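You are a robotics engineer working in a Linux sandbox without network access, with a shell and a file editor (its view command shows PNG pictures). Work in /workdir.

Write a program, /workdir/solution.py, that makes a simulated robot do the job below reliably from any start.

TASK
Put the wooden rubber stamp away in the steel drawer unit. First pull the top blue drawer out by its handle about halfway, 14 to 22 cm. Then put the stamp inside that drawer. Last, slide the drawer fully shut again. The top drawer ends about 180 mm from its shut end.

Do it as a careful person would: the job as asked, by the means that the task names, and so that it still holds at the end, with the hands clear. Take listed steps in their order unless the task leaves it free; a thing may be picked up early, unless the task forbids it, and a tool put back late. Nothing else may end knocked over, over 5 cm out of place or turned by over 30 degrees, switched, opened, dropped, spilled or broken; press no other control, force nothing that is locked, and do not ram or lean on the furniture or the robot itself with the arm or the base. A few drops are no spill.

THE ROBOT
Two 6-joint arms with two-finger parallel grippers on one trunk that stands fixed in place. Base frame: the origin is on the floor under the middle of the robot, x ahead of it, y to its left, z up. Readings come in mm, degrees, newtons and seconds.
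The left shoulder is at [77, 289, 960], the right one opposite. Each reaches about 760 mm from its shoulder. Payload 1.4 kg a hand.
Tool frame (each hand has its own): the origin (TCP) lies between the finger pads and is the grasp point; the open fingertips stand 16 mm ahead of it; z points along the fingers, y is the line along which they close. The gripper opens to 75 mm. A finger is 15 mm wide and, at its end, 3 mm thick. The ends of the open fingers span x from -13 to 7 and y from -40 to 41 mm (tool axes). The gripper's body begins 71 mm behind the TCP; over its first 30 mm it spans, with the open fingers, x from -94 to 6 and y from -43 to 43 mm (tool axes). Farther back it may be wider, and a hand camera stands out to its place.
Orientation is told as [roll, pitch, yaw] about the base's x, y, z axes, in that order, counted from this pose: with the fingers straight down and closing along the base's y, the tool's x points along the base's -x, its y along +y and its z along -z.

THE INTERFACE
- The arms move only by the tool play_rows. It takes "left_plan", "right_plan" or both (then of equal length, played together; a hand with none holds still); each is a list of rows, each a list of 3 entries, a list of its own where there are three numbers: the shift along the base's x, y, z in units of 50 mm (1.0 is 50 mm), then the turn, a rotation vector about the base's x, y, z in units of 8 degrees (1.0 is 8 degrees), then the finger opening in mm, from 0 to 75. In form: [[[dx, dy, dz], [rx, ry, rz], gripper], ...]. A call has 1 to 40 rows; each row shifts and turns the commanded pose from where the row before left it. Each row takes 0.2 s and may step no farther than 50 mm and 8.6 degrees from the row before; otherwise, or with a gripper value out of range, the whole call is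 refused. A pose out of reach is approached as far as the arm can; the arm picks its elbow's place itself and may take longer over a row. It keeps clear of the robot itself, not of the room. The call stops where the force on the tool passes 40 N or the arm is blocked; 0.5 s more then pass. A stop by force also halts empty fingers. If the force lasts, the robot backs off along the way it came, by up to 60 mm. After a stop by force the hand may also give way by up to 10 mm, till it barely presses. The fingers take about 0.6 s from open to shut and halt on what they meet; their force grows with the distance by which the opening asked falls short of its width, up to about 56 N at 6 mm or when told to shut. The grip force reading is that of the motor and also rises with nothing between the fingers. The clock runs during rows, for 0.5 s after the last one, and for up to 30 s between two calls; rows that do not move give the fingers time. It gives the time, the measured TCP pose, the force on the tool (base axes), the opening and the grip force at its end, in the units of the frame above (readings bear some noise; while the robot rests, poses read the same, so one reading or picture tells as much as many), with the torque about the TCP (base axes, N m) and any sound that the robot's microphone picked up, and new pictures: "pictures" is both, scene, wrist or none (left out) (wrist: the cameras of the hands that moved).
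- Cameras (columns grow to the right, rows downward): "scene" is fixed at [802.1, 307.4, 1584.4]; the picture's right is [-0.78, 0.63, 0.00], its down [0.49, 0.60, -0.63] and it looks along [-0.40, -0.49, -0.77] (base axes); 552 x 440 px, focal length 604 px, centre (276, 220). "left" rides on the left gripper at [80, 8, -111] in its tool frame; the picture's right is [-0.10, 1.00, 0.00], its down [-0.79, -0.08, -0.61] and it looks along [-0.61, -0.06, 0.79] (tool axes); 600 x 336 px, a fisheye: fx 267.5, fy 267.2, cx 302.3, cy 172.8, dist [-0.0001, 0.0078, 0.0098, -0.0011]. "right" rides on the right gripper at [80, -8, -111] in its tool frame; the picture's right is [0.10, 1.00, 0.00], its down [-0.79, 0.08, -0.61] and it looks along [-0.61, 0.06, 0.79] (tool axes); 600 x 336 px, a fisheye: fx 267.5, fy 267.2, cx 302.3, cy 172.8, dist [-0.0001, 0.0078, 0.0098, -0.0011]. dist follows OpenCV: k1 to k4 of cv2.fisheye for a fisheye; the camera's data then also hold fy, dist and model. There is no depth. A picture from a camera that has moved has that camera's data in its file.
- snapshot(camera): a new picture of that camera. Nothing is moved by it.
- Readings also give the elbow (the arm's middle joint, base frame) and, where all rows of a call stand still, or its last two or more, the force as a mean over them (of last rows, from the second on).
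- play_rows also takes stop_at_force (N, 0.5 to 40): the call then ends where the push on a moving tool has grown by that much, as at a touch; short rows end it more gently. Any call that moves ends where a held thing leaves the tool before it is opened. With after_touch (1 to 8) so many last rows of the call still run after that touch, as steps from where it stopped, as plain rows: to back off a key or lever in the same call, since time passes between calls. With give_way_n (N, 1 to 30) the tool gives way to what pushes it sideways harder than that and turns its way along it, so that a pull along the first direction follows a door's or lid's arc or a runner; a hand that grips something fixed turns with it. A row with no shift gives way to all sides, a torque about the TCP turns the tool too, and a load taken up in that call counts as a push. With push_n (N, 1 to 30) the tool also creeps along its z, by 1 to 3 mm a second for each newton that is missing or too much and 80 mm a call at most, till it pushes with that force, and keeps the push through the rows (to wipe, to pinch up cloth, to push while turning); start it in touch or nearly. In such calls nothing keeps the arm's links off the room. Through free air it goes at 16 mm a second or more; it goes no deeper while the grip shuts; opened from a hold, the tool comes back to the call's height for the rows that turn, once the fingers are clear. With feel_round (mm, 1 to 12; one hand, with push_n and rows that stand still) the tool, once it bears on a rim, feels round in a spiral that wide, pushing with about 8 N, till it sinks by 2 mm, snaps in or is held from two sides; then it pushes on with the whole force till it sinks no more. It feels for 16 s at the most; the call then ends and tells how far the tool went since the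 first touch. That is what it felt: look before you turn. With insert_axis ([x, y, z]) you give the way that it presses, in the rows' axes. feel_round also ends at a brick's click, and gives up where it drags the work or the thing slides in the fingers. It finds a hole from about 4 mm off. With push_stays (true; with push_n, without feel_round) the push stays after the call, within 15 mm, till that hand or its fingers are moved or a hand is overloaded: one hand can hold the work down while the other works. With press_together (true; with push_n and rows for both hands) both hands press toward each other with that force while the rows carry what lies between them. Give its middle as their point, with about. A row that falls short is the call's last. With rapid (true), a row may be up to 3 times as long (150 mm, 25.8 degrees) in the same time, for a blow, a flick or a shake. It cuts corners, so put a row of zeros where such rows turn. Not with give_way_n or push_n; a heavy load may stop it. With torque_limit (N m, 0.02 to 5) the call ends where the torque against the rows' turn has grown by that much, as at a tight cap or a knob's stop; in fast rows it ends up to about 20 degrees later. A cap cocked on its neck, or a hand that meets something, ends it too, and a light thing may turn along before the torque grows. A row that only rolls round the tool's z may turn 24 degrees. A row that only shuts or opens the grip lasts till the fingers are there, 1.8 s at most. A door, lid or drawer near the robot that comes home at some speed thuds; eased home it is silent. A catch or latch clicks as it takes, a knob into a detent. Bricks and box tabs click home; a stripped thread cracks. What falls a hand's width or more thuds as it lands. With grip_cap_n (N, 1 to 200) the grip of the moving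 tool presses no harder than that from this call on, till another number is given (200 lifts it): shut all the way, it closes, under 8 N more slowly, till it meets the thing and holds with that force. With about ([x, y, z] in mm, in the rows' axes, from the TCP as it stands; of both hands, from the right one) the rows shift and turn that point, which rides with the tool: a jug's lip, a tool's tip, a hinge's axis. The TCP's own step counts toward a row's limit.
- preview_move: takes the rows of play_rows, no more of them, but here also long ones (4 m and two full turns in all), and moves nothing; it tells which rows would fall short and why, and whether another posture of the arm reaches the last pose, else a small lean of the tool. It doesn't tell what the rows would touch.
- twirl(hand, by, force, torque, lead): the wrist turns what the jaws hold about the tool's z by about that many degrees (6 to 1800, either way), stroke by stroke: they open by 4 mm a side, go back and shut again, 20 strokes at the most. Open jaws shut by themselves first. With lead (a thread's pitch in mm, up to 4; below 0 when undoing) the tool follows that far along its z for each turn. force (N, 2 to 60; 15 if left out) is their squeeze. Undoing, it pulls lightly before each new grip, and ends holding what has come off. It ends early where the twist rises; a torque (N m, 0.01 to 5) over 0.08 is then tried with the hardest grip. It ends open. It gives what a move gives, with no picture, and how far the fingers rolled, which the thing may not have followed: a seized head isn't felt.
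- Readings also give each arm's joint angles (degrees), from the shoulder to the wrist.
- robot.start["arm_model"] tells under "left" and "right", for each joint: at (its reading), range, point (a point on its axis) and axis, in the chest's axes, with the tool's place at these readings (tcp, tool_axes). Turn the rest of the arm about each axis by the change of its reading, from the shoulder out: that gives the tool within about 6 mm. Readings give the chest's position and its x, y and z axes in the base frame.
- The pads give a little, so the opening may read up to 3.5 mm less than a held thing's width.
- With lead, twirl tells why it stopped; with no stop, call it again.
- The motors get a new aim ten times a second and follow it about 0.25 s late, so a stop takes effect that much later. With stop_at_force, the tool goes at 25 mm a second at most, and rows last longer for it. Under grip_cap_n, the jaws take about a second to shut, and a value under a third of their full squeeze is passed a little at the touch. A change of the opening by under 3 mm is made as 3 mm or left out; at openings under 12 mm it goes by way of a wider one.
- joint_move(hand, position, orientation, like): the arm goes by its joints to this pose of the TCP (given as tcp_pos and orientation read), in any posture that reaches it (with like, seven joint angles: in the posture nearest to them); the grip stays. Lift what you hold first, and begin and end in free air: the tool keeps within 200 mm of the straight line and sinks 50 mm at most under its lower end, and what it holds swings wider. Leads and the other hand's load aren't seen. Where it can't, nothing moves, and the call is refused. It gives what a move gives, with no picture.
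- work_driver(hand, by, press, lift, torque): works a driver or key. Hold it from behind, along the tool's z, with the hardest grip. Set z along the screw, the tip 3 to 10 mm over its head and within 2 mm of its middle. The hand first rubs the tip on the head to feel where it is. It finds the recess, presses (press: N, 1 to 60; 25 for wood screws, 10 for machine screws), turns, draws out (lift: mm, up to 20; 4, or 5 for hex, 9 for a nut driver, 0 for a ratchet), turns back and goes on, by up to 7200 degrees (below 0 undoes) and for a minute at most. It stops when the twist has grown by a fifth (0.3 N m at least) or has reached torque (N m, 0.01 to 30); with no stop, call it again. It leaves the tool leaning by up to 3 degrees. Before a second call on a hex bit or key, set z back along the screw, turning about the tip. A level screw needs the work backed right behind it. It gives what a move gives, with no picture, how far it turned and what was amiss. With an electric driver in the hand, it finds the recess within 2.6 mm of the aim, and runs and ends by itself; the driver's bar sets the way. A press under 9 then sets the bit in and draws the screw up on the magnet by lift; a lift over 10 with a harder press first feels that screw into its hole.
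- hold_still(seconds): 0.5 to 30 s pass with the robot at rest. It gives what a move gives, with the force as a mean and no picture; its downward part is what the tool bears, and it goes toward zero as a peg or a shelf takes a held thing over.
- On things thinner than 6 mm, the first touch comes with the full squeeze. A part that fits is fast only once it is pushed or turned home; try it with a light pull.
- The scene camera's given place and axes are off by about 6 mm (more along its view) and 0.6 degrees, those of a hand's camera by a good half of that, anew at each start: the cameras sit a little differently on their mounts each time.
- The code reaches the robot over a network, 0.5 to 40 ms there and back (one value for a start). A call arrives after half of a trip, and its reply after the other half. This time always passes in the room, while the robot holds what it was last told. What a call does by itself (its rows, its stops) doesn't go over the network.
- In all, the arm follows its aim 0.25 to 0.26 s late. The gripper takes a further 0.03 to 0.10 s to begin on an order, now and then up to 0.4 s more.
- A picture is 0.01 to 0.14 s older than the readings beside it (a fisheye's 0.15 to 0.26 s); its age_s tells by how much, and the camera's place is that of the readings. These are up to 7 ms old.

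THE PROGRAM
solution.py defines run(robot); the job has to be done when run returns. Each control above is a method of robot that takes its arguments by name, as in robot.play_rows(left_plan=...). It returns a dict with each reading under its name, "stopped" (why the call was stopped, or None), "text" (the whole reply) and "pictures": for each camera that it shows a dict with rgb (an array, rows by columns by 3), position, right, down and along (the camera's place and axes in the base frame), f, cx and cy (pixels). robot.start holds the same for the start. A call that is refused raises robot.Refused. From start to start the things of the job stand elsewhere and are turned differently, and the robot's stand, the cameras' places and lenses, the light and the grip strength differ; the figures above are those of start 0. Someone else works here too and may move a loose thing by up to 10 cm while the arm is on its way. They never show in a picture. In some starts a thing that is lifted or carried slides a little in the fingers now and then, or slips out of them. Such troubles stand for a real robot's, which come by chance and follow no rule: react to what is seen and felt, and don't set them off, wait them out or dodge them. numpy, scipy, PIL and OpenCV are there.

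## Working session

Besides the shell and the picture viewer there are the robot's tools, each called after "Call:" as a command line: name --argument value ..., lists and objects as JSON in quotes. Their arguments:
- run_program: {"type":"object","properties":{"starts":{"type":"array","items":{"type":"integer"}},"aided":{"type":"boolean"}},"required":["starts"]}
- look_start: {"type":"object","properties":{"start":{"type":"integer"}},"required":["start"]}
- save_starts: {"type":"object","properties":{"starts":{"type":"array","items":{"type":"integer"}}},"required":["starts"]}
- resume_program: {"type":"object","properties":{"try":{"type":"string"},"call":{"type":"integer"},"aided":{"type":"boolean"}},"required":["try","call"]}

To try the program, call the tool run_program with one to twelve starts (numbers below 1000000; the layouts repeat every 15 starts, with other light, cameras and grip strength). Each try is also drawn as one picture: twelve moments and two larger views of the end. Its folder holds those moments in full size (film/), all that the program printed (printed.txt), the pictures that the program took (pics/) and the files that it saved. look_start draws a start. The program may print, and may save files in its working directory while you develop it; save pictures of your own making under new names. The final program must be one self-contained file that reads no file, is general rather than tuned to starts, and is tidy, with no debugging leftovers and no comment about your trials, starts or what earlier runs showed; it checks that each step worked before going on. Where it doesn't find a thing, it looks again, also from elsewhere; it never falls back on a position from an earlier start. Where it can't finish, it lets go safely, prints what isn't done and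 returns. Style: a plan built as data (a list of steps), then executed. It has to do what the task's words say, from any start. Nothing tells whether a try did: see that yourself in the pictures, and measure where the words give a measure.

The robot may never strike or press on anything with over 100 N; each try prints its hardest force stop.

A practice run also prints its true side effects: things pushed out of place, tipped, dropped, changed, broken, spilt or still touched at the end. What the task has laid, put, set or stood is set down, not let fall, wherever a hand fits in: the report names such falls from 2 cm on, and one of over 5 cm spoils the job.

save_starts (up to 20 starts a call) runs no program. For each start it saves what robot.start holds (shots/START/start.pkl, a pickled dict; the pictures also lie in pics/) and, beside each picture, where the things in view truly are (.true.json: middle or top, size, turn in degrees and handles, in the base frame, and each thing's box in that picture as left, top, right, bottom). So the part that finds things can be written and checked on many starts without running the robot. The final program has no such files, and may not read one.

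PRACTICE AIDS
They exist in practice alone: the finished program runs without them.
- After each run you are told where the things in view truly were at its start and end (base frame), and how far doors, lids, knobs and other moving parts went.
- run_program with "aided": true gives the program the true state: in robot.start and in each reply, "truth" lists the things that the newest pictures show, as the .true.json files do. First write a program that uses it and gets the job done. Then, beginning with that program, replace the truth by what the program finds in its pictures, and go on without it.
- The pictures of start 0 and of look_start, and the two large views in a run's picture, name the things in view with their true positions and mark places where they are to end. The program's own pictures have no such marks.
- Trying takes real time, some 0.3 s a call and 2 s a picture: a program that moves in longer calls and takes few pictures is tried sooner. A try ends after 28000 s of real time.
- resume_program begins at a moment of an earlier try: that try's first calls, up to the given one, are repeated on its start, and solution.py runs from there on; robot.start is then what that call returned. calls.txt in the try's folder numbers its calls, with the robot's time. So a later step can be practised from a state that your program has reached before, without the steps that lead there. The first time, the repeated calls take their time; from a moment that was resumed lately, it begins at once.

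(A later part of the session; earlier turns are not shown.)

```bash
cd /workdir && sed -n 1,420p solution.py
```

```text
"""Put the rubber stamp away in the top drawer of the steel drawer unit.

Lengths are in mm. The unit's frame has its origin on the floor under the middle of the shut
handles; u points out of the drawer fronts, v to the right of one who faces them, z up.
"""
import collections
import itertools
import re

import cv2
import numpy as np
from scipy.optimize import least_squares
from scipy.spatial.distance import cdist
from scipy.spatial.transform import Rotation

HANDS = ("left", "right")
EX, EY, EZ = np.eye(3)
TOOL_DOWN = np.diag([-1.0, 1.0, -1.0])

# The drawer unit.
TOP_Z, SLAB_Z = 745.0, 725.0
SLAB_FRONT, SLAB_BACK, SLAB_HALF = -33.5, -556.0, 225.0
FRONT_U, PANEL_BACK, FRONT_HALF = -36.0, -53.0, 218.0
PANEL_TOP, PANEL_BOTTOM, FRONTS_BOTTOM = 716.0, 528.0, 80.0
BAR_Z, MID_BAR_Z, LOW_BAR_Z = 632.0, 435.0, 212.0
BAR_HALF, BAR_RADIUS = 80.5, 6.0
LABEL_Z, MID_LABEL_Z, LOW_LABEL_Z = 688.0, 495.0, 289.0
LABEL_HALF_V, LABEL_HALF_Z = 41.0, 12.2
FLOOR_Z, WELL_RIM_Z, WELL_HALF, WELL_FRONT, WELL_BACK = 545.0, 650.0, 186.0, -62.0, -436.0

KNOB_RADIUS = 16.0      # of the stamp

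# Finger openings.
OPEN, AROUND_BAR, ROUND_KNOB, OFF_KNOB, SHUT = 75.0, 34.0, 66.0, 50.0, 0.0

# A fingertip's outline as the hand's camera sees it, in the tool frame, with y counted from the pad.
FINGER_EDGE = [(-30, 0, -18), (-3.5, 0, 15.3), (7.2, 0, 13.3), (7.2, 2.3, 13.3), (8, 6.6, -14), (9, 12.9, -32)]

JOINT_LAG = np.radians((0.5, 1.6, 1.0, 1.0, 0.6, 0.6))      # the most by which friction holds each joint back

# Clearances.
STAND_GAP = 6.0         # the least distance of an arm from the robot's stand
ARM_GAP = 22.0          # the least distance between the arms
TRANSIT_ROOM = 28.0     # room kept on the way between two pieces of work

# Moving the drawer.
PULL = 180.0            # how far the drawer is to come out
PULL_ENOUGH = 154.0     # how far is enough where room is short
PULL_RANGE = (145.0, 214.0)
HANDLE = (0.0, BAR_Z)                   # u and z of the shut drawer's handle
RIM = (FRONT_U + 10, PANEL_TOP - 5)     # and of a line just before its front panel's upper edge
NUDGE = 110.0           # the hand's way when it pushes at the rim
HOOKED = 11.0           # from the bar to the TCP when one finger of the half-open hand pulls
PUSHING = 15.0          # from the bar to the TCP when the shut fingers push
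PUSHED_AT = 4.0         # that distance as the readings of the loaded arm have it
STRETCH = 5.0           # the readings run this far ahead of a hand that moves the drawer
WRIST_YIELD = 3.5       # degrees by which the wrist gives way to the drawer's drag
STALL_YIELD = 6.0       # degrees by which it gives way at the shut drawer

# Moving the stamp.
PICK_STAGES = (75, 36, 0)       # the hand looks from these distances before it takes the stamp
CARRY_ABOVE = 25.0      # the stamp is carried this far above the unit's top
KNOB_IN_TOOL = np.array([-3.0, 0.0, -5.0])
LYING_KNOB_IN_TOOL = np.array([-3.0, 0.0, 3.0])     # so that the fingertips stay off the surface
FINGERTIPS = np.array([[(x, y, 16.0) for x in range(-13, 8, 5)] for y in range(-30, 31, 6)])    # as they open

OUT_OF_REACH = "out of reach"
SHORT_ROW = re.compile(OUT_OF_REACH + r".*?row (\d+)(?:.*?short by ([\d.]+) mm and ([\d.]+) degrees)?")


class Failure(Exception):
    """A step can't be finished."""


# ---------------------------------------------------------------- geometry

def turn(vector):
    return Rotation.from_rotvec(vector).as_matrix()


def turn_deg(axis, degrees):
    return turn(np.radians(degrees) * axis)


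def turn_between(start, end):
    """The rotation vector that takes the axes `start` to the axes `end`."""
    return Rotation.from_matrix(end @ start.T).as_rotvec()


def unit(vectors):
    return vectors / (np.linalg.norm(vectors, axis=-1, keepdims=True) + 1e-12)


class Pose:
    """A place with its axes (as columns); `a @ b` chains poses, `a(points)` maps points."""

    def __init__(self, place=(0.0, 0.0, 0.0), axes=np.eye(3)):
        self.p, self.R = np.array(place, float), np.array(axes, float)

    def __call__(self, points):
        return np.asarray(points, float) @ self.R.T + self.p

    def __matmul__(self, other):
        return Pose(self(other.p), self.R @ other.R)

    def inverse(self):
        return Pose(-self.R.T @ self.p, self.R.T)

    def shifted(self, shift):
        return Pose(self.p + shift, self.R)

    def nudged(self, step, pivot):
        """Turned about `pivot` by step[3:6] and shifted by step[:3]."""
        rotation = turn(step[3:6])
        return Pose(rotation @ (self.p - pivot) + pivot + step[:3], rotation @ self.R)

    def toward(self, other, share):
        return Pose(self.p + share * (other.p - self.p), turn(share * turn_between(self.R, other.R)) @ self.R)

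    def apart(self, other):
        """The distance (mm) and the angle (degrees) to another pose."""
        return np.linalg.norm(other.p - self.p), np.degrees(np.linalg.norm(turn_between(self.R, other.R)))


def floor_pose(x, y, yaw):
    return Pose((x, y, 0.0), turn(yaw * EZ))


def ray_box(origin, rays, low, high):
    """Where each ray enters a box (inf for a miss), and the axis of the face that it enters."""
    rays = np.where(np.abs(rays) < 1e-7, 1e-7, rays)
    first, second = (low - origin) / rays, (high - origin) / rays
    near = np.minimum(first, second)
    enter, leave = near.max(-1), np.maximum(first, second).min(-1)
    return np.where((enter < leave) & (enter > 0), enter, np.inf), near.argmax(-1)


def box_distance(points, low, high):
    """How far points are from a box; below 0 inside it."""
    gaps = [np.maximum(float(low[i]) - points[..., i], points[..., i] - float(high[i])) for i in range(3)]
    return np.sqrt(sum(np.maximum(gap, 0) ** 2 for gap in gaps)) + np.minimum(np.max(gaps, 0), 0)


def box(u, v, z):
    return np.array([u[0], v[0], z[0]], float), np.array([u[1], v[1], z[1]], float)


def unit_boxes(opening):
    """The body, the top slab, the top drawer's front panel and the lower panels."""
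    wide = (-FRONT_HALF, FRONT_HALF)
    return [box((SLAB_BACK, PANEL_BACK), wide, (0, SLAB_Z)),
            box((SLAB_BACK, SLAB_FRONT), (-SLAB_HALF, SLAB_HALF), (SLAB_Z, TOP_Z)),
            box((PANEL_BACK + opening, FRONT_U + opening), wide, (PANEL_BOTTOM, PANEL_TOP)),
            box((PANEL_BACK, FRONT_U), wide, (FRONTS_BOTTOM, PANEL_BOTTOM))]


def well_walls(opening):
    """The side walls of the top drawer."""
    return [box((WELL_BACK + opening, WELL_FRONT + opening), sides, (FLOOR_Z, WELL_RIM_Z))
            for sides in ((-WELL_HALF - 8, -WELL_HALF), (WELL_HALF, WELL_HALF + 8))]


def well_floor(opening):
    return box((WELL_BACK + opening, PANEL_BACK + opening), (-WELL_HALF - 8, WELL_HALF + 8), (PANEL_BOTTOM, FLOOR_Z))


PLATFORM = box((-97, 163), (-430, 430), (798, 859))
STAND = [PLATFORM, box((-70, 70), (-70, 70), (0, 800)), box((-90, 0), (-40, 40), (850, 1600))]


def stand_distance(points):
    """How far points of the base frame are from the robot's own platform, column and mast."""
    return np.min([box_distance(points, *part) for part in STAND], 0)


def behind_platform(origin, rays):
    return np.isfinite(ray_box(origin, rays, PLATFORM[0] - 8, PLATFORM[1] + 8)[0])


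def tool_pose(reading, hand):
    axes = Rotation.from_euler("xyz", reading[hand + "_orientation"], degrees=True).as_matrix()
    return Pose(reading[hand + "_tcp_pos"], axes @ TOOL_DOWN)


# ---------------------------------------------------------------- pictures

def sample(image, pixels):
    """Bilinear values of an image at pixels of any shape (..., 2)."""
    flat = pixels.reshape(-1, 2).astype(np.float32)
    count = len(flat)
    padded = np.zeros((-(-max(count, 1) // 512) * 512, 2), np.float32)
    padded[:count] = flat
    values = cv2.remap(image, padded.reshape(-1, 512, 2), None, cv2.INTER_LINEAR)
    return values.reshape(len(padded), -1)[:count].reshape(pixels.shape[:-1] + image.shape[2:])


def hand_outline(width):
    """Convex parts of the gripper, as corners in the tool frame."""
    section = [(7, 0, 17), (-13, 0, 17), (7, 4, 17), (-13, 4, 17), (10, 0, -70), (10, 26, -70), (10, 26, -54),
               (-92, 0, -70), (-92, 0, -54), (-92, 26, -70), (-92, 26, -54)]
    fingers = [np.array([(x, side * (width / 2 + y), z) for x, y, z in section]) for side in (1, -1)]
    rails = [np.array(list(itertools.product((-94, 10), (y, y + 25), (-60, -125)))) for y in range(-50, 50, 25)]
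    return fingers + rails


class View:
    """A picture with its lens, its colour maps and the pixels that show the room."""

    def __init__(self, reading, camera, mount=None):
        picture = reading["pictures"][camera]
        self.name = camera
        self.focal = np.array([picture["f"], picture.get("fy", picture["f"])])
        self.centre = np.array([picture["cx"], picture["cy"]])
        self.dist = picture["dist"] if picture.get("model") == "fisheye" else None
        axes = np.array([picture["right"], picture["down"], picture["along"]], float).T
        self.camera = Pose(picture["position"], Rotation.from_matrix(axes).as_matrix())
        self.rgb = self._balanced(np.asarray(picture["rgb"], np.float32))
        self.usable = np.ones(self.rgb.shape[:2], np.uint8)
        self.pixel_grid = np.dstack(np.indices(self.usable.shape)[::-1])
        self.tool = self.mount = None
        if camera in HANDS:
            self.tool = tool_pose(reading, camera)
            self.mount = mount or self.tool.inverse() @ self.camera
            self.camera = self.tool @ self.mount
            self._mask_hand(reading[camera + "_width"])
        self.usable[behind_platform(self.camera.p, self.rays(self.pixel_grid) @ self.camera.R.T)] = 0
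        red, green, blue = cv2.split(np.log(cv2.GaussianBlur(self.rgb, (0, 0), 0.7) + 8))
        self.light = np.log(self.rgb.mean(2) + 8)
        self.blue_red, self.blue_green, self.green_red = blue - red, blue - green, green - red

    @staticmethod
    def _balanced(rgb):
        """The picture without the colour cast of its bright, nearly grey parts."""
        pixels = rgb[::3, ::3].reshape(-1, 3)
        grey = pixels[(pixels.min(1) > 80) & (pixels.max(1) < 250) & (pixels.min(1) > 0.82 * pixels.max(1))]
        if len(grey) < 300:
            return rgb
        grey = grey[grey.sum(1) >= np.percentile(grey.sum(1), 60)]
        cast = np.median(grey / grey.mean(1, keepdims=True), 0)
        return rgb / cast.astype(np.float32)

    def _mask_hand(self, width):
        to_camera = self.mount.inverse()
        for corners in hand_outline(width):
            pixels = self.project(to_camera(corners))
            cv2.fillConvexPoly(self.usable, cv2.convexHull(np.round(pixels).astype(np.int32)), 0)
        self.usable[np.linalg.norm(self.pixel_grid - self.centre, axis=-1) > 1.07 * self.focal[0]] = 0
        self.usable = cv2.erode(self.usable, np.ones((9, 9), np.uint8))

    def _stretch(self, angle):
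        return 1 + sum(k * angle ** (2 * n + 2) for n, k in enumerate(self.dist))

    def project(self, points):
        """Pixels of points given in the camera's axes."""
        if self.dist is None:
            return self.centre + self.focal * points[..., :2] / np.maximum(points[..., 2:], 1e-3)
        radius = np.hypot(points[..., 0], points[..., 1]) + 1e-9
        angle = np.minimum(np.arctan2(radius, points[..., 2]), 1.6)
        return self.centre + self.focal * points[..., :2] * (angle * self._stretch(angle) / radius)[..., None]

    def rays(self, pixels):
        """Unit rays, in the camera's axes, through pixels."""
        flat = (np.asarray(pixels, float) - self.centre) / self.focal
        if self.dist is None:
            return unit(np.concatenate([flat, np.ones_like(flat[..., :1])], -1))
        radius = np.linalg.norm(flat, axis=-1, keepdims=True) + 1e-9
        angle = radius
        for _ in range(4):
            angle = radius / self._stretch(angle)
        return np.concatenate([flat / radius * np.sin(angle), np.cos(angle)], -1)

    def pixels(self, camera, points):
        """Pixels of points given in the frame in which the camera has the pose `camera`."""
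        return self.project((points - camera.p) @ camera.R)

    def shows(self, pixels):
        return sample(self.usable, pixels) > 0


def find_mount(reading, hand):
    """A hand camera's real pose in the tool frame: the outline of the open fingers shows how far its place is off."""
    view = View(reading, hand)
    edge = np.vstack([np.linspace(a, b, count, endpoint=False)
                      for a, b, count in zip(FINGER_EDGE, FINGER_EDGE[1:], (12, 6, 2, 14, 6))])
    points = view.mount.inverse()([(edge + reading[hand + "_width"] / 2 * EY) * (1, side, 1) for side in (1, -1)])
    across = unit(np.gradient(view.project(points), axis=1))[..., ::-1] * (1, -1)
    colours = cv2.GaussianBlur(np.dstack([view.light, 3 * view.blue_green, 3 * view.green_red]), (0, 0), 0.8)
    shift = np.zeros(3)
    for step in (1.4, 0.3):
        shifts = shift + step * np.array(list(itertools.product(range(-5, 6), repeat=3))) * (1, 1, 2)
        pixels = view.project(points - shifts[:, None, None])
        contrast = np.linalg.norm(sample(colours, pixels + across) - sample(colours, pixels - across), axis=-1)
        scores = np.tanh(contrast / 0.4).mean((1, 2))
        shift = shifts[scores.argmax()]
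    return view.mount.shifted(view.mount.R @ shift) if scores.max() > 0.4 else view.mount


# ---------------------------------------------------------------- finding the drawer unit

LIGHT, BLUE, STEEL = range(3)


def unit_edges():
    """The unit's visible edges: (from, to, inner side, colour map, seen face, unseen face, moves)."""
    none, edges = np.zeros(3), []

    def rectangle(middle, one, two, face, kind, moves):
        for across, along in ((one, two), (-one, two), (two, one), (-two, one)):
            edges.append((middle + across - along, middle + across + along, -unit(across), kind, face, none, moves))

    def outline(corners, moves, skipped):
        middle, half = (corners[0] + corners[1]) / 2, (corners[1] - corners[0]) / 2
        for seen, unseen in itertools.permutations((EX, -EX, EY, -EY, EZ, -EZ), 2):
            if seen @ unseen == 0 and not any(max(seen @ face, unseen @ face) > 0 for face in skipped):
                at, along = middle + (seen + unseen) * half, np.cross(seen, unseen) * half
                edges.append((at - along, at + along, -unseen, BLUE, seen, unseen, moves))

    rectangle(np.array([(SLAB_FRONT + SLAB_BACK) / 2, 0, TOP_Z]), EX * (SLAB_FRONT - SLAB_BACK) / 2,
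              EY * SLAB_HALF, EZ, LIGHT, False)
    lip = np.array([SLAB_FRONT, 0, SLAB_Z])
    edges.append((lip - EY * FRONT_HALF, lip + EY * FRONT_HALF, EZ, LIGHT, EX, none, False))
    rim = np.array([FRONT_U, 0, PANEL_TOP])
    edges.append((rim - EY * FRONT_HALF, rim + EY * FRONT_HALF, -EX, LIGHT, unit(EX), -EZ, True))
    outline(unit_boxes(0)[2], True, [-EZ])
    outline(unit_boxes(0)[3], False, [EZ])
    for label_z, bar_z in ((LABEL_Z, BAR_Z), (MID_LABEL_Z, MID_BAR_Z), (LOW_LABEL_Z, LOW_BAR_Z)):
        moves = bar_z == BAR_Z
        rectangle(np.array([FRONT_U, 0, label_z]), EY * LABEL_HALF_V, EZ * LABEL_HALF_Z, EX, LIGHT, moves)
        bars = [((0, 12 - BAR_HALF, bar_z), (0, BAR_HALF - 12, bar_z))]
        bars += [((FRONT_U + 6, v, bar_z), (-12, v, bar_z)) for v in (-BAR_HALF, BAR_HALF)]
        for ends in np.array(bars, float):
            edges += [(*ends, none, STEEL, none, none, moves), (*ends[::-1], none, STEEL, none, none, moves)]
    return edges


class EdgePoints:
    """Points along the unit's edges that a view shows, with their pixels and inward normals."""

    def __init__(self, view, camera, opening, spacing):
        parts = []
        for start, end, inner, kind, seen, unseen, moves in unit_edges():
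            if moves and kind == LIGHT and unseen.any() and opening < 40:
                continue
            start, end = start + EX * opening * moves, end + EX * opening * moves
            sight = unit(camera.p - (start + end) / 2)
            if (seen.any() and sight @ seen < 0.04) or (unseen.any() and sight @ unseen > 0):
                continue
            length = np.linalg.norm(end - start)
            shares = (np.arange(60) + 0.5) / 60
            line = start + shares[:, None] * (end - start)
            pixels = view.pixels(camera, line)
            run = np.r_[0, np.cumsum(np.minimum(np.linalg.norm(np.diff(pixels, axis=0), axis=1), 60))]
            count = int(np.clip(run[-1] / spacing, 2, 60))
            points = start + np.interp((np.arange(count) + 0.5) / count * run[-1], run, shares)[:, None] * (end - start)
            along = np.tile((end - start) / length, (count, 1))
            inward = np.tile(inner, (count, 1))
            if kind == STEEL:
                inward = unit(np.cross(along, points - camera.p))
                points = points - BAR_RADIUS * inward
            parts.append(np.c_[points, along, inward, np.full(count, kind), np.full(count, moves)])
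        table = np.vstack(parts) if parts else np.zeros((0, 11))
        points = table[:, :3]
        pixels = view.pixels(camera, points)
        keep = view.shows(pixels) & ((points - camera.p) @ camera.R[:, 2] > 10)
        for low, high in unit_boxes(opening) + well_walls(opening) + [well_floor(opening)]:
            keep &= ray_box(camera.p, points - camera.p, low + 0.5, high - 0.5)[0] > 1
        table = table[keep]
        self.points, self.pixels = points[keep], pixels[keep]
        self.kind, self.moves = table[:, 9].astype(int), table[:, 10] > 0
        along = unit(view.pixels(camera, self.points + table[:, 3:6]) - self.pixels)
        inward = view.pixels(camera, self.points + table[:, 6:9]) - self.pixels
        across = along[:, ::-1] * (1, -1)
        self.normals = across * np.sign((across * inward).sum(1))[:, None]


class Match(collections.namedtuple("Match", "camera opening fitting moves")):
    """A fit's result: for each edge point, how well it fits (0 to 1) and whether it is on the top drawer."""

    def score(self, points=slice(None)):
        """The number of points that fit, times their share."""
        return self.fitting[points].sum() ** 2 / max(len(self.fitting[points]), 1)

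    def share(self, points=slice(None)):
        return self.fitting[points].sum() / max(len(self.fitting[points]), 1)

    def places_camera(self):
        return self.score() > 18 and self.share() > 0.4

    def _shows(self, points):
        return self.score(points) > 3 and self.share(points) > 0.25

    def shows_drawer(self):
        return self.places_camera() and self._shows(self.moves)

    def measures_opening(self):
        return self.shows_drawer() and self._shows(~self.moves)


class UnitFit:
    """Fits the camera's pose in the unit's frame, and the drawer's opening, to the edges in a view."""

    def __init__(self, view):
        self.view = view
        self.maps = np.dstack([view.light / 0.35, np.clip(view.blue_green, -0.1, 0.35) / 0.25,
                               -np.clip(view.green_red + 0.5 * view.blue_green, 0, 0.6) / 0.25])
        self.slopes = {}

    def _slopes(self, blur):
        """Column and row slopes of each map, scaled so that a clear step gives about one."""
        if blur not in self.slopes:
            smooth = cv2.GaussianBlur(self.maps, (0, 0), blur) * (2.5 * (blur ** 2 + 1) ** 0.5)
            inside = cv2.erode(self.view.usable, np.ones((3, 3), np.uint8))[..., None]
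            self.slopes[blur] = [cv2.Sobel(smooth, cv2.CV_32F, *order, scale=1 / 8) * inside
                                 for order in ((1, 0), (0, 1))]
        return self.slopes[blur]

    def _response(self, edges, pixels, blur):
        """How clearly the expected step shows at pixels (..., points, 2)."""
        index = np.arange(len(edges.kind))
        across, down = (sample(slope, pixels)[..., index, edges.kind] for slope in self._slopes(blur))
```

```bash
cd /workdir && sed -n 420,900p solution.py
```

```text
        across, down = (sample(slope, pixels)[..., index, edges.kind] for slope in self._slopes(blur))
        normal_x, normal_y = edges.normals.T
        return across * normal_x + down * normal_y - 0.5 * np.abs(across * normal_y - down * normal_x)

    def _pivot(self, camera):
        return camera.p if self.view.mount is None else (camera @ self.view.mount.inverse()).p

    def _shifted_pixels(self, edges, camera, steps):
        """Pixels of the edge points for each of many steps of (shift, turn, opening)."""
        pivot, turns = self._pivot(camera), turn(steps[:, 3:6])
        places = turns @ (camera.p - pivot) + pivot + steps[:, :3]
        points = edges.points + (steps[:, 6:] * edges.moves)[..., None] * EX
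        return self.view.project((points - places[:, None]) @ (turns @ camera.R))

    def _offset(self, camera, opening, guess):
        shift = self._pivot(camera) - self._pivot(guess[0])
        return np.r_[shift, turn_between(guess[0].R, camera.R), opening - guess[1]]

    def search(self, guess, spread, seed):
        """A random search that narrows in on the best match, from blurred maps to sharp ones."""
        random = np.random.default_rng(seed)
        camera, opening = guess
        scatter = np.diag(spread ** 2)
        for blur in (7, 7, 5, 5, 3, 3, 2, 2)[2 * (seed % 3):]:
            edges = EdgePoints(self.view, camera, opening, 12)
            if len(edges.kind) < 10:
                break
            steps = random.multivariate_normal(np.zeros(7), scatter, 700)
            steps[0] = 0
            match = np.tanh(np.maximum(self._response(edges, self._shifted_pixels(edges, camera, steps), blur), 0))
            stray = (((steps + self._offset(camera, opening, guess)) / spread) ** 2).sum(1)
            best = steps[np.argsort(0.002 * stray - match.mean(1))[:25]]
            step = best[:8].mean(0)
            scatter = 0.75 * np.cov(best.T) + 0.15 * scatter
            camera, opening = camera.nudged(step, self._pivot(camera)), opening + step[6]
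        return camera, opening

    def matches(self, edges, reach):
        """For each edge point, how far along its normal the picture's edge lies, and how clear it is."""
        offsets = np.arange(-reach, reach + 0.25, 0.5)
        response = self._response(edges, edges.pixels + offsets[:, None, None] * edges.normals, 1)
        best = (np.tanh(response / 2) * np.exp(-0.5 * (offsets[:, None] / reach) ** 2)).argmax(0)
        index = np.arange(len(best))
        for _ in range(3):
            near = np.clip(best + np.array([[0], [-1], [1]]), 0, len(offsets) - 1)
            best = near[response[near, index].argmax(0), index]
        clear = np.clip((response[best, index] - 0.15) / 0.45, 0, 1) * (np.abs(offsets[best]) < reach)
        return offsets[best], clear

    def polish(self, camera, opening, guess, spread):
        """Least squares on the nearest edges."""
        probes = np.diag([0.5, 0.5, 0.5, 0.002, 0.002, 0.002, 0.5])
        for reach in (6, 5, 4, 3, 3, 3):
            edges = EdgePoints(self.view, camera, opening, 6)
            if len(edges.kind) < 10:
                return Match(camera, opening, 0.0 * edges.kind, edges.moves)
            offsets, clear = self.matches(edges, reach)
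            moved = self._shifted_pixels(edges, camera, probes) - edges.pixels
            slopes = (moved * edges.normals).sum(-1).T / np.diag(probes)
            step = np.zeros(7)
            for _ in range(4):
                weights = 0.3 * clear / (1 + ((offsets - slopes @ step) / (reach / 3)) ** 2) ** 2
                system = (slopes.T * weights) @ slopes + np.diag(spread ** -2.0)
                pull = slopes.T @ (weights * offsets) - self._offset(camera, opening, guess) / spread ** 2
                step = np.linalg.solve(system, pull)
            camera, opening = camera.nudged(step, self._pivot(camera)), opening + step[6]
        return Match(camera, opening, clear * np.exp(-0.5 * ((offsets - slopes @ step) / 1.2) ** 2), edges.moves)

    def scan(self, camera):
        """The opening at which the top drawer's edges show best from this camera pose."""
        def clearness(opening):
            edges = EdgePoints(self.view, camera, opening, 12)
            return np.tanh(np.maximum(self._response(edges, edges.pixels, 2), 0)) @ edges.moves

        return max(np.arange(0, 280, 4.0), key=clearness)

    def solve(self, camera, opening, shift, degrees, slide, tries=3):
        """The best fit near a guess that may be off by about `shift`, `degrees` and `slide`."""
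        guess, spread = (camera, opening), np.r_[[shift] * 3, [np.radians(degrees)] * 3, max(slide, 0.01)]
        starts = [guess] + [self.search(guess, spread, seed) for seed in range(tries)]
        return max((self.polish(*start, guess, spread) for start in starts), key=Match.score)


def face_evidence(view, pixels):
    """How well pixels go with the unit's blue front, its grey top and its grey sides."""
    light, blue_red, blue_green, green_red = (
        sample(layer, pixels) for layer in (view.light, view.blue_red, view.blue_green, view.green_red))
    blue = (blue_red > 0.4) & (blue_green > 0.12) & (green_red > 0.45 * blue_green)
    green = (green_red > 0.1) & (blue_green < -0.04)
    red = green_red < -0.15
    bright = ~blue & ~green & ~red & (light > np.log(100))
    front = 3.0 * blue - 2.0 * green - 1.0 * bright - 1.0 * red
    top = 0.7 * bright + 0.7 * red - 2.0 * green - 3.0 * blue
    side = -0.5 * green - 0.3 * bright - 0.5 * red
    return np.stack([front, side, top], -1)


def rough_unit_poses(views, count):
    """The floor poses of the unit that explain the colours of the views best."""
    low, high = box((SLAB_BACK, FRONT_U), (-SLAB_HALF, SLAB_HALF), (FRONTS_BOTTOM, TOP_Z))
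    probes = []
    for view in views:
        rows, columns = np.mgrid[5:view.usable.shape[0]:13, 5:view.usable.shape[1]:13]
        pixels = np.stack([columns.ravel(), rows.ravel()], -1).astype(float)
        pixels = pixels[view.shows(pixels)]
        probes.append((view.camera.p, view.rays(pixels) @ view.camera.R.T, face_evidence(view, pixels)))

    def scores(places, yaw):
        total, axes = np.zeros(len(places)), turn(yaw * EZ)
        for origin, rays, evidence in probes:
            origins = ((origin - places) @ axes).astype(np.float32)[:, None]
            local = (rays @ axes).astype(np.float32)
            depth, face = ray_box(origins, local, low.astype(np.float32), high.astype(np.float32))
            face = np.where((face == 0) & (local[:, 0] > 0), 1, face)
            total += (evidence[np.arange(len(rays)), face] * np.isfinite(depth)).sum(1)
        return total

    def best_place(xs, ys, yaw):
        places = np.array(list(itertools.product(xs, ys, [0.0])))
        total = scores(places, yaw)
        return total.max(), *places[total.argmax(), :2], yaw

    coarse = sorted((best_place(np.arange(100, 750, 45.0), np.arange(-540, 550, 45.0), yaw)
                     for yaw in np.radians(np.arange(60, 301, 15))), reverse=True)
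    near = np.arange(-36, 37, 9.0)
    fine = [max(best_place(x + near, y + near, yaw + more) for more in np.radians(np.arange(-9, 10, 3)))
            for _, x, y, yaw in coarse[:count]]
    return [floor_pose(*found[1:]) for found in sorted(fine, reverse=True)]


def surveyed_unit(sightings):
    """The unit's floor pose from (view, camera pose in the unit's frame, weight) sightings."""
    def misfit(x, y, yaw):
        place, errors = floor_pose(x, y, yaw), []
        for view, camera, weight in sightings:
            seen = place @ camera
            if view.mount is None:
                errors += [(seen.p - view.camera.p) / 9, turn_between(view.camera.R, seen.R) / np.radians(0.6)]
            else:
                errors += [((seen @ view.mount.inverse()).p - view.tool.p) / 7,
                           turn_between(view.camera.R, seen.R) / np.radians(2.5)]
            errors[-2:] = [weight * error for error in errors[-2:]]
        return np.concatenate(errors)

    view, camera, _ = max(sightings, key=lambda sighting: sighting[2])
    first = view.camera @ camera.inverse()
    middle = first((0, 0, BAR_Z))
    guess = (middle[0], middle[1], np.arctan2(first.R[1, 0], first.R[0, 0]))
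    return floor_pose(*least_squares(lambda numbers: misfit(*numbers), guess, loss="soft_l1", x_scale=(5, 5, 0.01)).x)


def find_unit(views):
    """The unit's floor pose and the sightings that show it, or None where no view shows it clearly."""
    fits = [UnitFit(view) for view in views]
    for place in rough_unit_poses(views, 3):
        for shift, degrees in ((22, 4), (10, 3)):
            sightings = []
            for fit in fits:
                view = fit.view
                match = fit.solve(place.inverse() @ view.camera, 0, shift, degrees, 0, tries=6)
                count, edges = match.fitting.sum(), EdgePoints(view, match.camera, 0, 6)
                if count > 60 and match.share() > 0.5 and (edges.kind != LIGHT).sum() > 25:
                    sightings.append((view, match.camera, min(1.0, count / 200)))
            if not sightings:
                break
            place = surveyed_unit(sightings)
        if any(weight > 0.6 for _, _, weight in sightings):
            return place, sightings
    return None


# ---------------------------------------------------------------- finding the stamp

def ring(radius, z, count=16):
    angles = np.arange(count) * 2 * np.pi / count
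    return np.stack([radius * np.cos(angles), radius * np.sin(angles), np.full(count, float(z))], -1)


def brick(half_x, ys, zs):
    return np.array(list(itertools.product((-half_x, half_x), ys, zs)), float)


# The stamp's parts, each as the corners of a convex body. The origin is the middle of the knob,
# z points up the grip and x along the block. All but the label and the rubber die are of wood.
KNOB = np.vstack([ring(KNOB_RADIUS * np.cos(up), KNOB_RADIUS * np.sin(up), 20)
                  for up in np.radians(range(-30, 91, 15))] + [ring(6.5, -25)])
NECK = np.vstack([ring(8.5, -44), ring(6.5, -25)])
BLOCK = brick(31, (-13.5, 13.5), (-57, -44))
LABEL = brick(26.5, (13.5,), (-55, -46))
DIE = brick(29, (-11, 11), (-62, -57))
STAMP_POINTS = np.vstack([KNOB, NECK, BLOCK, DIE])
SOLE = np.array([[(x, y, -57.0) for x in range(-30, 31, 5)] for y in range(-18, 19, 6)])     # lines along the block
STAMP_MIDDLE = np.array([0.0, 0.0, -28.0])
RESTS = [("standing", np.eye(3))] + [(kind, turn_deg(axis, side * degrees)) for side in (1, -1)
                                     for kind, axis, degrees in (("on its side", EX, 87), ("on its end", EY, 72))]


def wood_share(view):
    """Per pixel, from 0 to 1: how much it has the colour of the stamp's wood."""
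    warm, yellow = -view.green_red, -view.blue_green
    wooden = (warm > 0.35 * yellow) & (warm < 1.45 * yellow) & (warm < 0.5) & (yellow < 0.72)
    return (np.clip((warm + yellow - 0.13) / 0.34, 0, 1) * wooden).astype(np.float32)


def centroid(image):
    moments = cv2.moments(image)
    return np.array([moments["m10"], moments["m01"]]) / (moments["m00"] + 1e-6)


class StampFit:
    """Matches the stamp's outline with one patch of wood colour in a view."""

    def __init__(self, view, camera, wood, patch, seen):
        self.view, self.camera = view, camera
        rows, columns = np.nonzero(patch)
        self.middle = np.array([columns.mean(), rows.mean()])
        margin = int(1.2 * np.sqrt(len(rows))) + 6
        self.corner = np.maximum([columns.min() - margin, rows.min() - margin], 0)
        window = np.s_[self.corner[1]:rows.max() + margin, self.corner[0]:columns.max() + margin]
        self.zoom = int(np.clip(90 / np.sqrt(len(rows)), 1, 4))
        self.wood, self.seen = (cv2.resize(layer[window].astype(np.float32), None, fx=self.zoom, fy=self.zoom)
                                for layer in (wood * cv2.dilate(patch, np.ones((5, 5), np.uint8)), seen))
        self.wood *= self.seen
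        self.area = self.wood.sum()

    def outline(self, stamp):
        """Where wood would show with the stamp at this pose; the parts are painted from far to near."""
        _, side, height = stamp.inverse()(self.camera.p)
        grip, block = [(KNOB, 1), (NECK, 1)], [(BLOCK, 1)] + ([(LABEL, 0)] if side > LABEL[0, 1] else [])
        parts = grip + block + [(DIE, 0)] if height < BLOCK[0, 2] else block + grip
        drawn = np.zeros(self.wood.shape, np.uint8)
        for corners, wooden in parts:
            pixels = (self.view.pixels(self.camera, stamp(corners)) - self.corner + 0.5) * self.zoom - 0.5
            cv2.fillConvexPoly(drawn, cv2.convexHull(np.round(pixels * 8).astype(np.int32)), wooden, cv2.LINE_8, 3)
        return drawn > 0

    def overlap(self, stamp):
        drawn = self.outline(stamp)
        common = self.wood[drawn].sum()
        return common / (self.seen[drawn].sum() + self.area - common + 1e-6)

    def share_seen(self, stamp):
        pixels = self.view.pixels(self.camera, stamp(STAMP_POINTS))
        return float(sample(self.seen, (pixels - self.corner) * self.zoom).mean())

    def resting(self, support_z, rest, yaw):
        """The stamp at rest on a level surface, with the middle of its outline on that of the patch."""
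        axes = turn(yaw * EZ) @ rest
        middle = axes @ STAMP_MIDDLE
        height = support_z - (STAMP_POINTS @ axes.T)[:, 2].min() + middle[2]

        def under(pixel):
            ray = self.camera.R @ self.view.rays(pixel)
            return Pose(self.camera.p + ray * (height - self.camera.p[2]) / min(ray[2], -1e-3) - middle, axes)

        drawn = self.outline(under(self.middle)) * self.seen
        return under(self.middle + (centroid(self.wood) - centroid(drawn)) / self.zoom if drawn.any() else self.middle)

    def refine(self, stamp, moves, costs=None):
        """Pattern search along `moves` (rows of shift and turn); `costs` hold it near where it began."""
        costs = np.zeros(len(moves)) if costs is None else np.asarray(costs)

        def score(amounts):
            return self.overlap(stamp.nudged(amounts @ moves, stamp.p)) - costs @ amounts ** 2

        amounts = np.zeros(len(moves))
        best = score(amounts)
        for size in (2, 1, 0.5, 0.25, 0.12):
            for _ in range(8):
                before = best
                for step in size * np.vstack([np.eye(len(moves)), -np.eye(len(moves))]):
                    tried = score(amounts + step)
                    if tried > best:
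                        best, amounts = tried, amounts + step
                if best <= before:
                    break
        return stamp.nudged(amounts @ moves, stamp.p), best

    def at_rest(self, support_z):
        """The best pose at rest on a surface: (overlap, kind of rest, pose)."""
        sight = self.camera.R @ self.view.rays(self.middle)
        moves = np.array([[3, 0, 0, 0, 0, 0], [0, 3, 0, 0, 0, 0], [0, 0, 0, 0, 0, 0.15], [*(3 * sight), 0, 0, 0]])
        found = []
        for kind, rest in RESTS:
            guesses = [self.resting(support_z, rest, yaw) for yaw in np.radians(range(0, 360, 20))]
            overlaps = np.array([self.overlap(guess) for guess in guesses])
            peaks = overlaps * (overlaps >= np.maximum(np.roll(overlaps, 1), np.roll(overlaps, -1)))
            for index in np.argsort(peaks + overlaps)[-3 if kind == "standing" else -2:]:
                stamp, overlap = self.refine(guesses[index], moves, (0, 0, 0, 0.004))
                found.append((overlap, kind, stamp))
        return max(found, key=lambda fit: fit[0])


def wood_patches(view, camera):
    """A StampFit for each of the larger patches of wood colour in a view."""
    wood = wood_share(view)
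    mask = cv2.morphologyEx(((wood > 0.5) & (view.usable > 0)).astype(np.uint8), cv2.MORPH_OPEN, np.ones((2, 2)))
    robot = (view.light < np.log(75)) & (np.abs(view.blue_red) < 0.2) & (view.mount is None)
    seen = (view.usable > 0) & ~(cv2.morphologyEx(robot.astype(np.uint8), cv2.MORPH_OPEN, np.ones((7, 7))) > 0)
    patches = {}
    for gap in (5, 9 if view.mount is None else 23):        # the label may part the knob from the rest
        _, labels, stats, _ = cv2.connectedComponentsWithStats(cv2.dilate(mask, np.ones((gap, gap), np.uint8)))
        for label in 1 + np.argsort(-stats[1:, cv2.CC_STAT_AREA])[:8]:
            patch = mask * (labels == label)
            patches[patch.sum()] = patch
    return [StampFit(view, camera, wood, patch, seen) for size, patch in patches.items() if size >= 60]


StampSighting = collections.namedtuple("StampSighting", "pose rest in_drawer overlap share_seen")


def find_stamp(view, camera, opening):
    """The stamp at rest on the unit's top or in its drawer, or None."""
    over_top = box((SLAB_BACK, SLAB_FRONT + 15), (-SLAB_HALF - 15, SLAB_HALF + 15), (0, 2000))
    over_well = box((WELL_BACK + opening, WELL_FRONT + opening), (-WELL_HALF, WELL_HALF), (0, 2000))
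    supports = [(False, TOP_Z, over_top)] + ([(True, FLOOR_Z, over_well)] if opening > 60 else [])
    found = []
    for fit in wood_patches(view, camera):
        for in_drawer, support_z, region in supports:
            guess = fit.resting(support_z, np.eye(3), 0.0)
            if box_distance(guess.p, *region) > 40 or fit.overlap(guess) < 0.15:
                continue
            overlap, rest, stamp = fit.at_rest(support_z)
            middle = stamp(STAMP_MIDDLE)
            hidden = any(ray_box(camera.p, middle - camera.p, *part)[0] < 1 for part in unit_boxes(opening)[1:3])
            if overlap > 0.55 and not hidden and box_distance(middle, *region) < 0:
                found.append(StampSighting(stamp, rest, in_drawer, overlap, fit.share_seen(stamp)))
    return max(found, key=lambda sighting: sighting.overlap * min(1, sighting.share_seen + 0.3), default=None)


def follow_stamp(view, camera, guess):
    """The stamp's pose near where it is expected, whether it rests or is held, and the overlap with the picture."""
    wood, near = wood_share(view), np.zeros(view.usable.shape, np.uint8)
    cv2.fillConvexPoly(near, cv2.convexHull(view.pixels(camera, guess(STAMP_POINTS)).astype(np.int32)), 1)
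    patch = (wood > 0.5) * view.usable * cv2.dilate(near, np.ones((51, 51), np.uint8))
    if patch.sum() < 200:
        return guess, 0.0
    across = unit(np.cross(guess.p - camera.p, camera.R[:, 1]))
    shifts = np.array([across, unit(np.cross(across, guess.p - camera.p)), unit(guess.p - camera.p)])
    moves = np.block([[3 * shifts, np.zeros((3, 3))], [np.zeros((3, 3)), 0.1 * guess.R.T]])
    return StampFit(view, camera, wood, patch, view.usable).refine(guess, moves, (0, 0, 0.004, 0.003, 0.003, 0.001))


# ---------------------------------------------------------------- other things on the unit and in the drawer

def plane_grid(us, vs):
    return np.stack(np.meshgrid(us, vs, [0.0], indexing="ij"), -1)[:, :, 0]


class Clutter:
    """Gathers where the red tray and the spray bottle stand on the unit's top."""

    def __init__(self):
        self.grid = plane_grid(np.arange(SLAB_BACK, SLAB_FRONT, 6), np.arange(-SLAB_HALF, SLAB_HALF, 6))
        self.tray = np.zeros(self.grid.shape[:2], bool)
        self.bottle_votes = np.zeros(self.grid.shape[:2], np.float32)

    def add(self, view, camera):
        if camera.p[2] < TOP_Z + 140:
            return
        warm, yellow = -view.green_red, -view.blue_green
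        red = (warm > 0.45) & (yellow < 0.35 * warm)
        orange = (warm > 0.35) & (yellow > 0.55) & (yellow > 0.6 * warm)
        white = (np.abs(view.blue_red) < 0.3) & (np.abs(view.blue_green) < 0.12) & (view.light > np.log(90))
        cold = view.green_red > 0.13

        def share(mask, heights):
            pixels = view.pixels(camera, self.grid[:, :, None] + np.outer(TOP_Z + np.array(heights), EZ))
            return sample((mask & (view.usable > 0)).astype(np.float32), pixels).mean(-1)

        columns = (share(red, (6, 25, 45, 64)) > 0.9).astype(np.uint8)
        self.tray &= share(white, (0, 6, 25)) < 0.9
        self.tray |= cv2.morphologyEx(columns, cv2.MORPH_OPEN, np.ones((4, 4))) > 0
        body = (130, 150, 170, 190)
        collar = share(cv2.dilate(orange.astype(np.uint8), np.ones((3, 3))) > 0, (212, 218, 224))
        votes = collar * share(white, body) - share(cold | red, body + (218, 255))
        self.bottle_votes += cv2.GaussianBlur(votes.astype(np.float32), (0, 0), 1.0)

    def boxes(self, cautious=False):
        """Boxes round the things; `cautious` allows for a bottle not yet seen, level with the tray."""
        found = []
        if self.tray.any():
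            cells = self.grid[self.tray]
            found.append((cells.min(0) + (-12, -12, TOP_Z), cells.max(0) + (12, 12, TOP_Z + 72)))
        if self.bottle_votes.max() > 0.4:
            middle = self.grid.reshape(-1, 3)[self.bottle_votes.argmax()]
            found.append((middle + (-65, -50, TOP_Z), middle + (65, 50, TOP_Z + 275)))
        elif cautious and found:
            found.append(box((SLAB_BACK, found[0][1][0] - 40), (-SLAB_HALF, SLAB_HALF), (TOP_Z, TOP_Z + 275)))
        return found


class DrawerFloor:
    """Gathers which parts of the drawer's floor are bare, in the frame of the shut drawer."""

    CELL = 2.0

    def __init__(self):
        self.us = np.arange(WELL_FRONT - 230, WELL_FRONT, self.CELL)
        self.vs = np.arange(-WELL_HALF, WELL_HALF, self.CELL)
        self.marks = np.zeros((len(self.us), len(self.vs)), np.float32)
        self.seen = np.zeros(self.marks.shape, bool)

    def add(self, view, camera, opening):
        points = plane_grid(self.us + opening, self.vs) + FLOOR_Z * EZ
        pixels = view.pixels(camera, points)
        seen = view.shows(pixels)
        for part in unit_boxes(opening)[1:3] + well_walls(opening):
            seen &= ray_box(camera.p, points - camera.p, *part)[0] > 1
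        seen = cv2.erode(seen.astype(np.uint8), np.ones((9, 9)), borderValue=0) > 0
        light = sample(view.light, pixels)
        detail = np.abs(cv2.GaussianBlur(light, (0, 0), 0.8) - cv2.GaussianBlur(light, (0, 0), 2.0))
        marks = np.clip(detail / 0.02 - 0.75, 0, 1) * (sample(wood_share(view), pixels) < 0.2)
        self.marks = np.where(seen & ~self.seen, marks, self.marks)
        self.seen |= seen

    def unsteadiness(self, soles):
        """For soles (..., lines, points, 3): 0 on bare floor, 0.5 across other things, 1 with one long side on them."""
        marks = np.where(self.seen, self.marks, 0.06).astype(np.float32)
        cells = (soles[..., 1::-1] - (self.vs[0], self.us[0])) / self.CELL
        near, under = (sample(cv2.GaussianBlur(marks, (0, 0), blur / self.CELL), cells).max(-1) for blur in (8, 3))
        return np.minimum(3 * near.max(-1), 0.5) + np.ptp(np.clip(under - 0.1, 0, 0.5), axis=-1)


# ---------------------------------------------------------------- the arms

class Arm:
    """Closed-form kinematics. Angles: heading, shoulder, elbow, wrist pitch, wrist yaw, roll."""

    def __init__(self, start, hand):
        model = start["arm_model"][hand]
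        chest = Pose(start["chest position"], np.array(start["chest axes"]).T)
        base, shoulder, _, elbow, wrist, on_yaw, on_roll = chest(model["point"])
        tool = chest @ Pose(model["tcp"], np.array(model["tool_axes"]).T)
        yaw_axis = chest.R @ model["axis"][5]
        centre = on_roll + tool.R[:, 2] * ((on_yaw - on_roll) @ tool.R[:, 2])
        centre = on_yaw + yaw_axis * ((centre - on_yaw) @ yaw_axis)
        self.base = np.array([base[0], base[1], shoulder[2]])
        self.lead = np.linalg.norm((shoulder - base)[:2])
        self.upper, self.fore, self.neck = (np.linalg.norm(link) for link in
                                            (elbow - shoulder, wrist - elbow, centre - wrist))
        self.crank = np.radians(model["at"][3]) - np.arccos(unit(elbow - shoulder) @ unit(wrist - elbow))
        self.centre = tool.inverse()(centre)
        limits = np.radians(model["range"])[[0, 1, 3, 4, 5, 6]]
        limits[0] = np.radians((-140, 140))
        limits[2, 0] = self.crank
        limits[4] -= limits[4].mean()
        self.limits = limits

    def solve(self, places, axes):
        """Joint angles for tool poses, and the degrees left to the nearest joint limit (below 0: no reach)."""
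        centre = places + axes @ self.centre - self.base
        heading = np.arctan2(centre[..., 1], centre[..., 0])
        ahead, aside = self._plane(heading)
        x, z = axes[..., 0], axes[..., 2]
        pitch = np.arctan2((z * ahead).sum(-1), z[..., 2]) % (2 * np.pi)
        out = (centre * ahead).sum(-1) - self.lead - self.neck * np.sin(pitch)
        up = centre[..., 2] - self.neck * np.cos(pitch)
        cosine = (out ** 2 + up ** 2 - self.upper ** 2 - self.fore ** 2) / (2 * self.upper * self.fore)
        bend = np.arccos(np.clip(cosine, -1, 1))
        shoulder = np.arctan2(out, up) - np.arctan2(self.fore * np.sin(bend), self.upper + self.fore * np.cos(bend))
        elbow = bend + self.crank
        crest = self._along(ahead, pitch - np.pi / 2)
        angles = np.stack([heading, shoulder, elbow, pitch - shoulder - elbow,
                           np.arcsin(np.clip((z * aside).sum(-1), -1, 1)),
                           np.arctan2(-(x * np.cross(z, crest)).sum(-1), -(x * crest).sum(-1))], -1)
        return angles, np.where(cosine < 1, self.slack(angles), -90 * cosine)

    def slack(self, angles):
        room = np.degrees(np.minimum(angles - self.limits[:, 0], self.limits[:, 1] - angles))
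        return (room * (1, 1, 0.5, 1, 1, 1)).min(-1)

    @staticmethod
    def _plane(heading):
        ahead = np.stack([np.cos(heading), np.sin(heading), 0 * heading], -1)
        return ahead, np.cross(EZ, ahead)

    @staticmethod
    def _along(ahead, angle):
        return np.sin(angle)[..., None] * ahead + np.cos(angle)[..., None] * EZ
```

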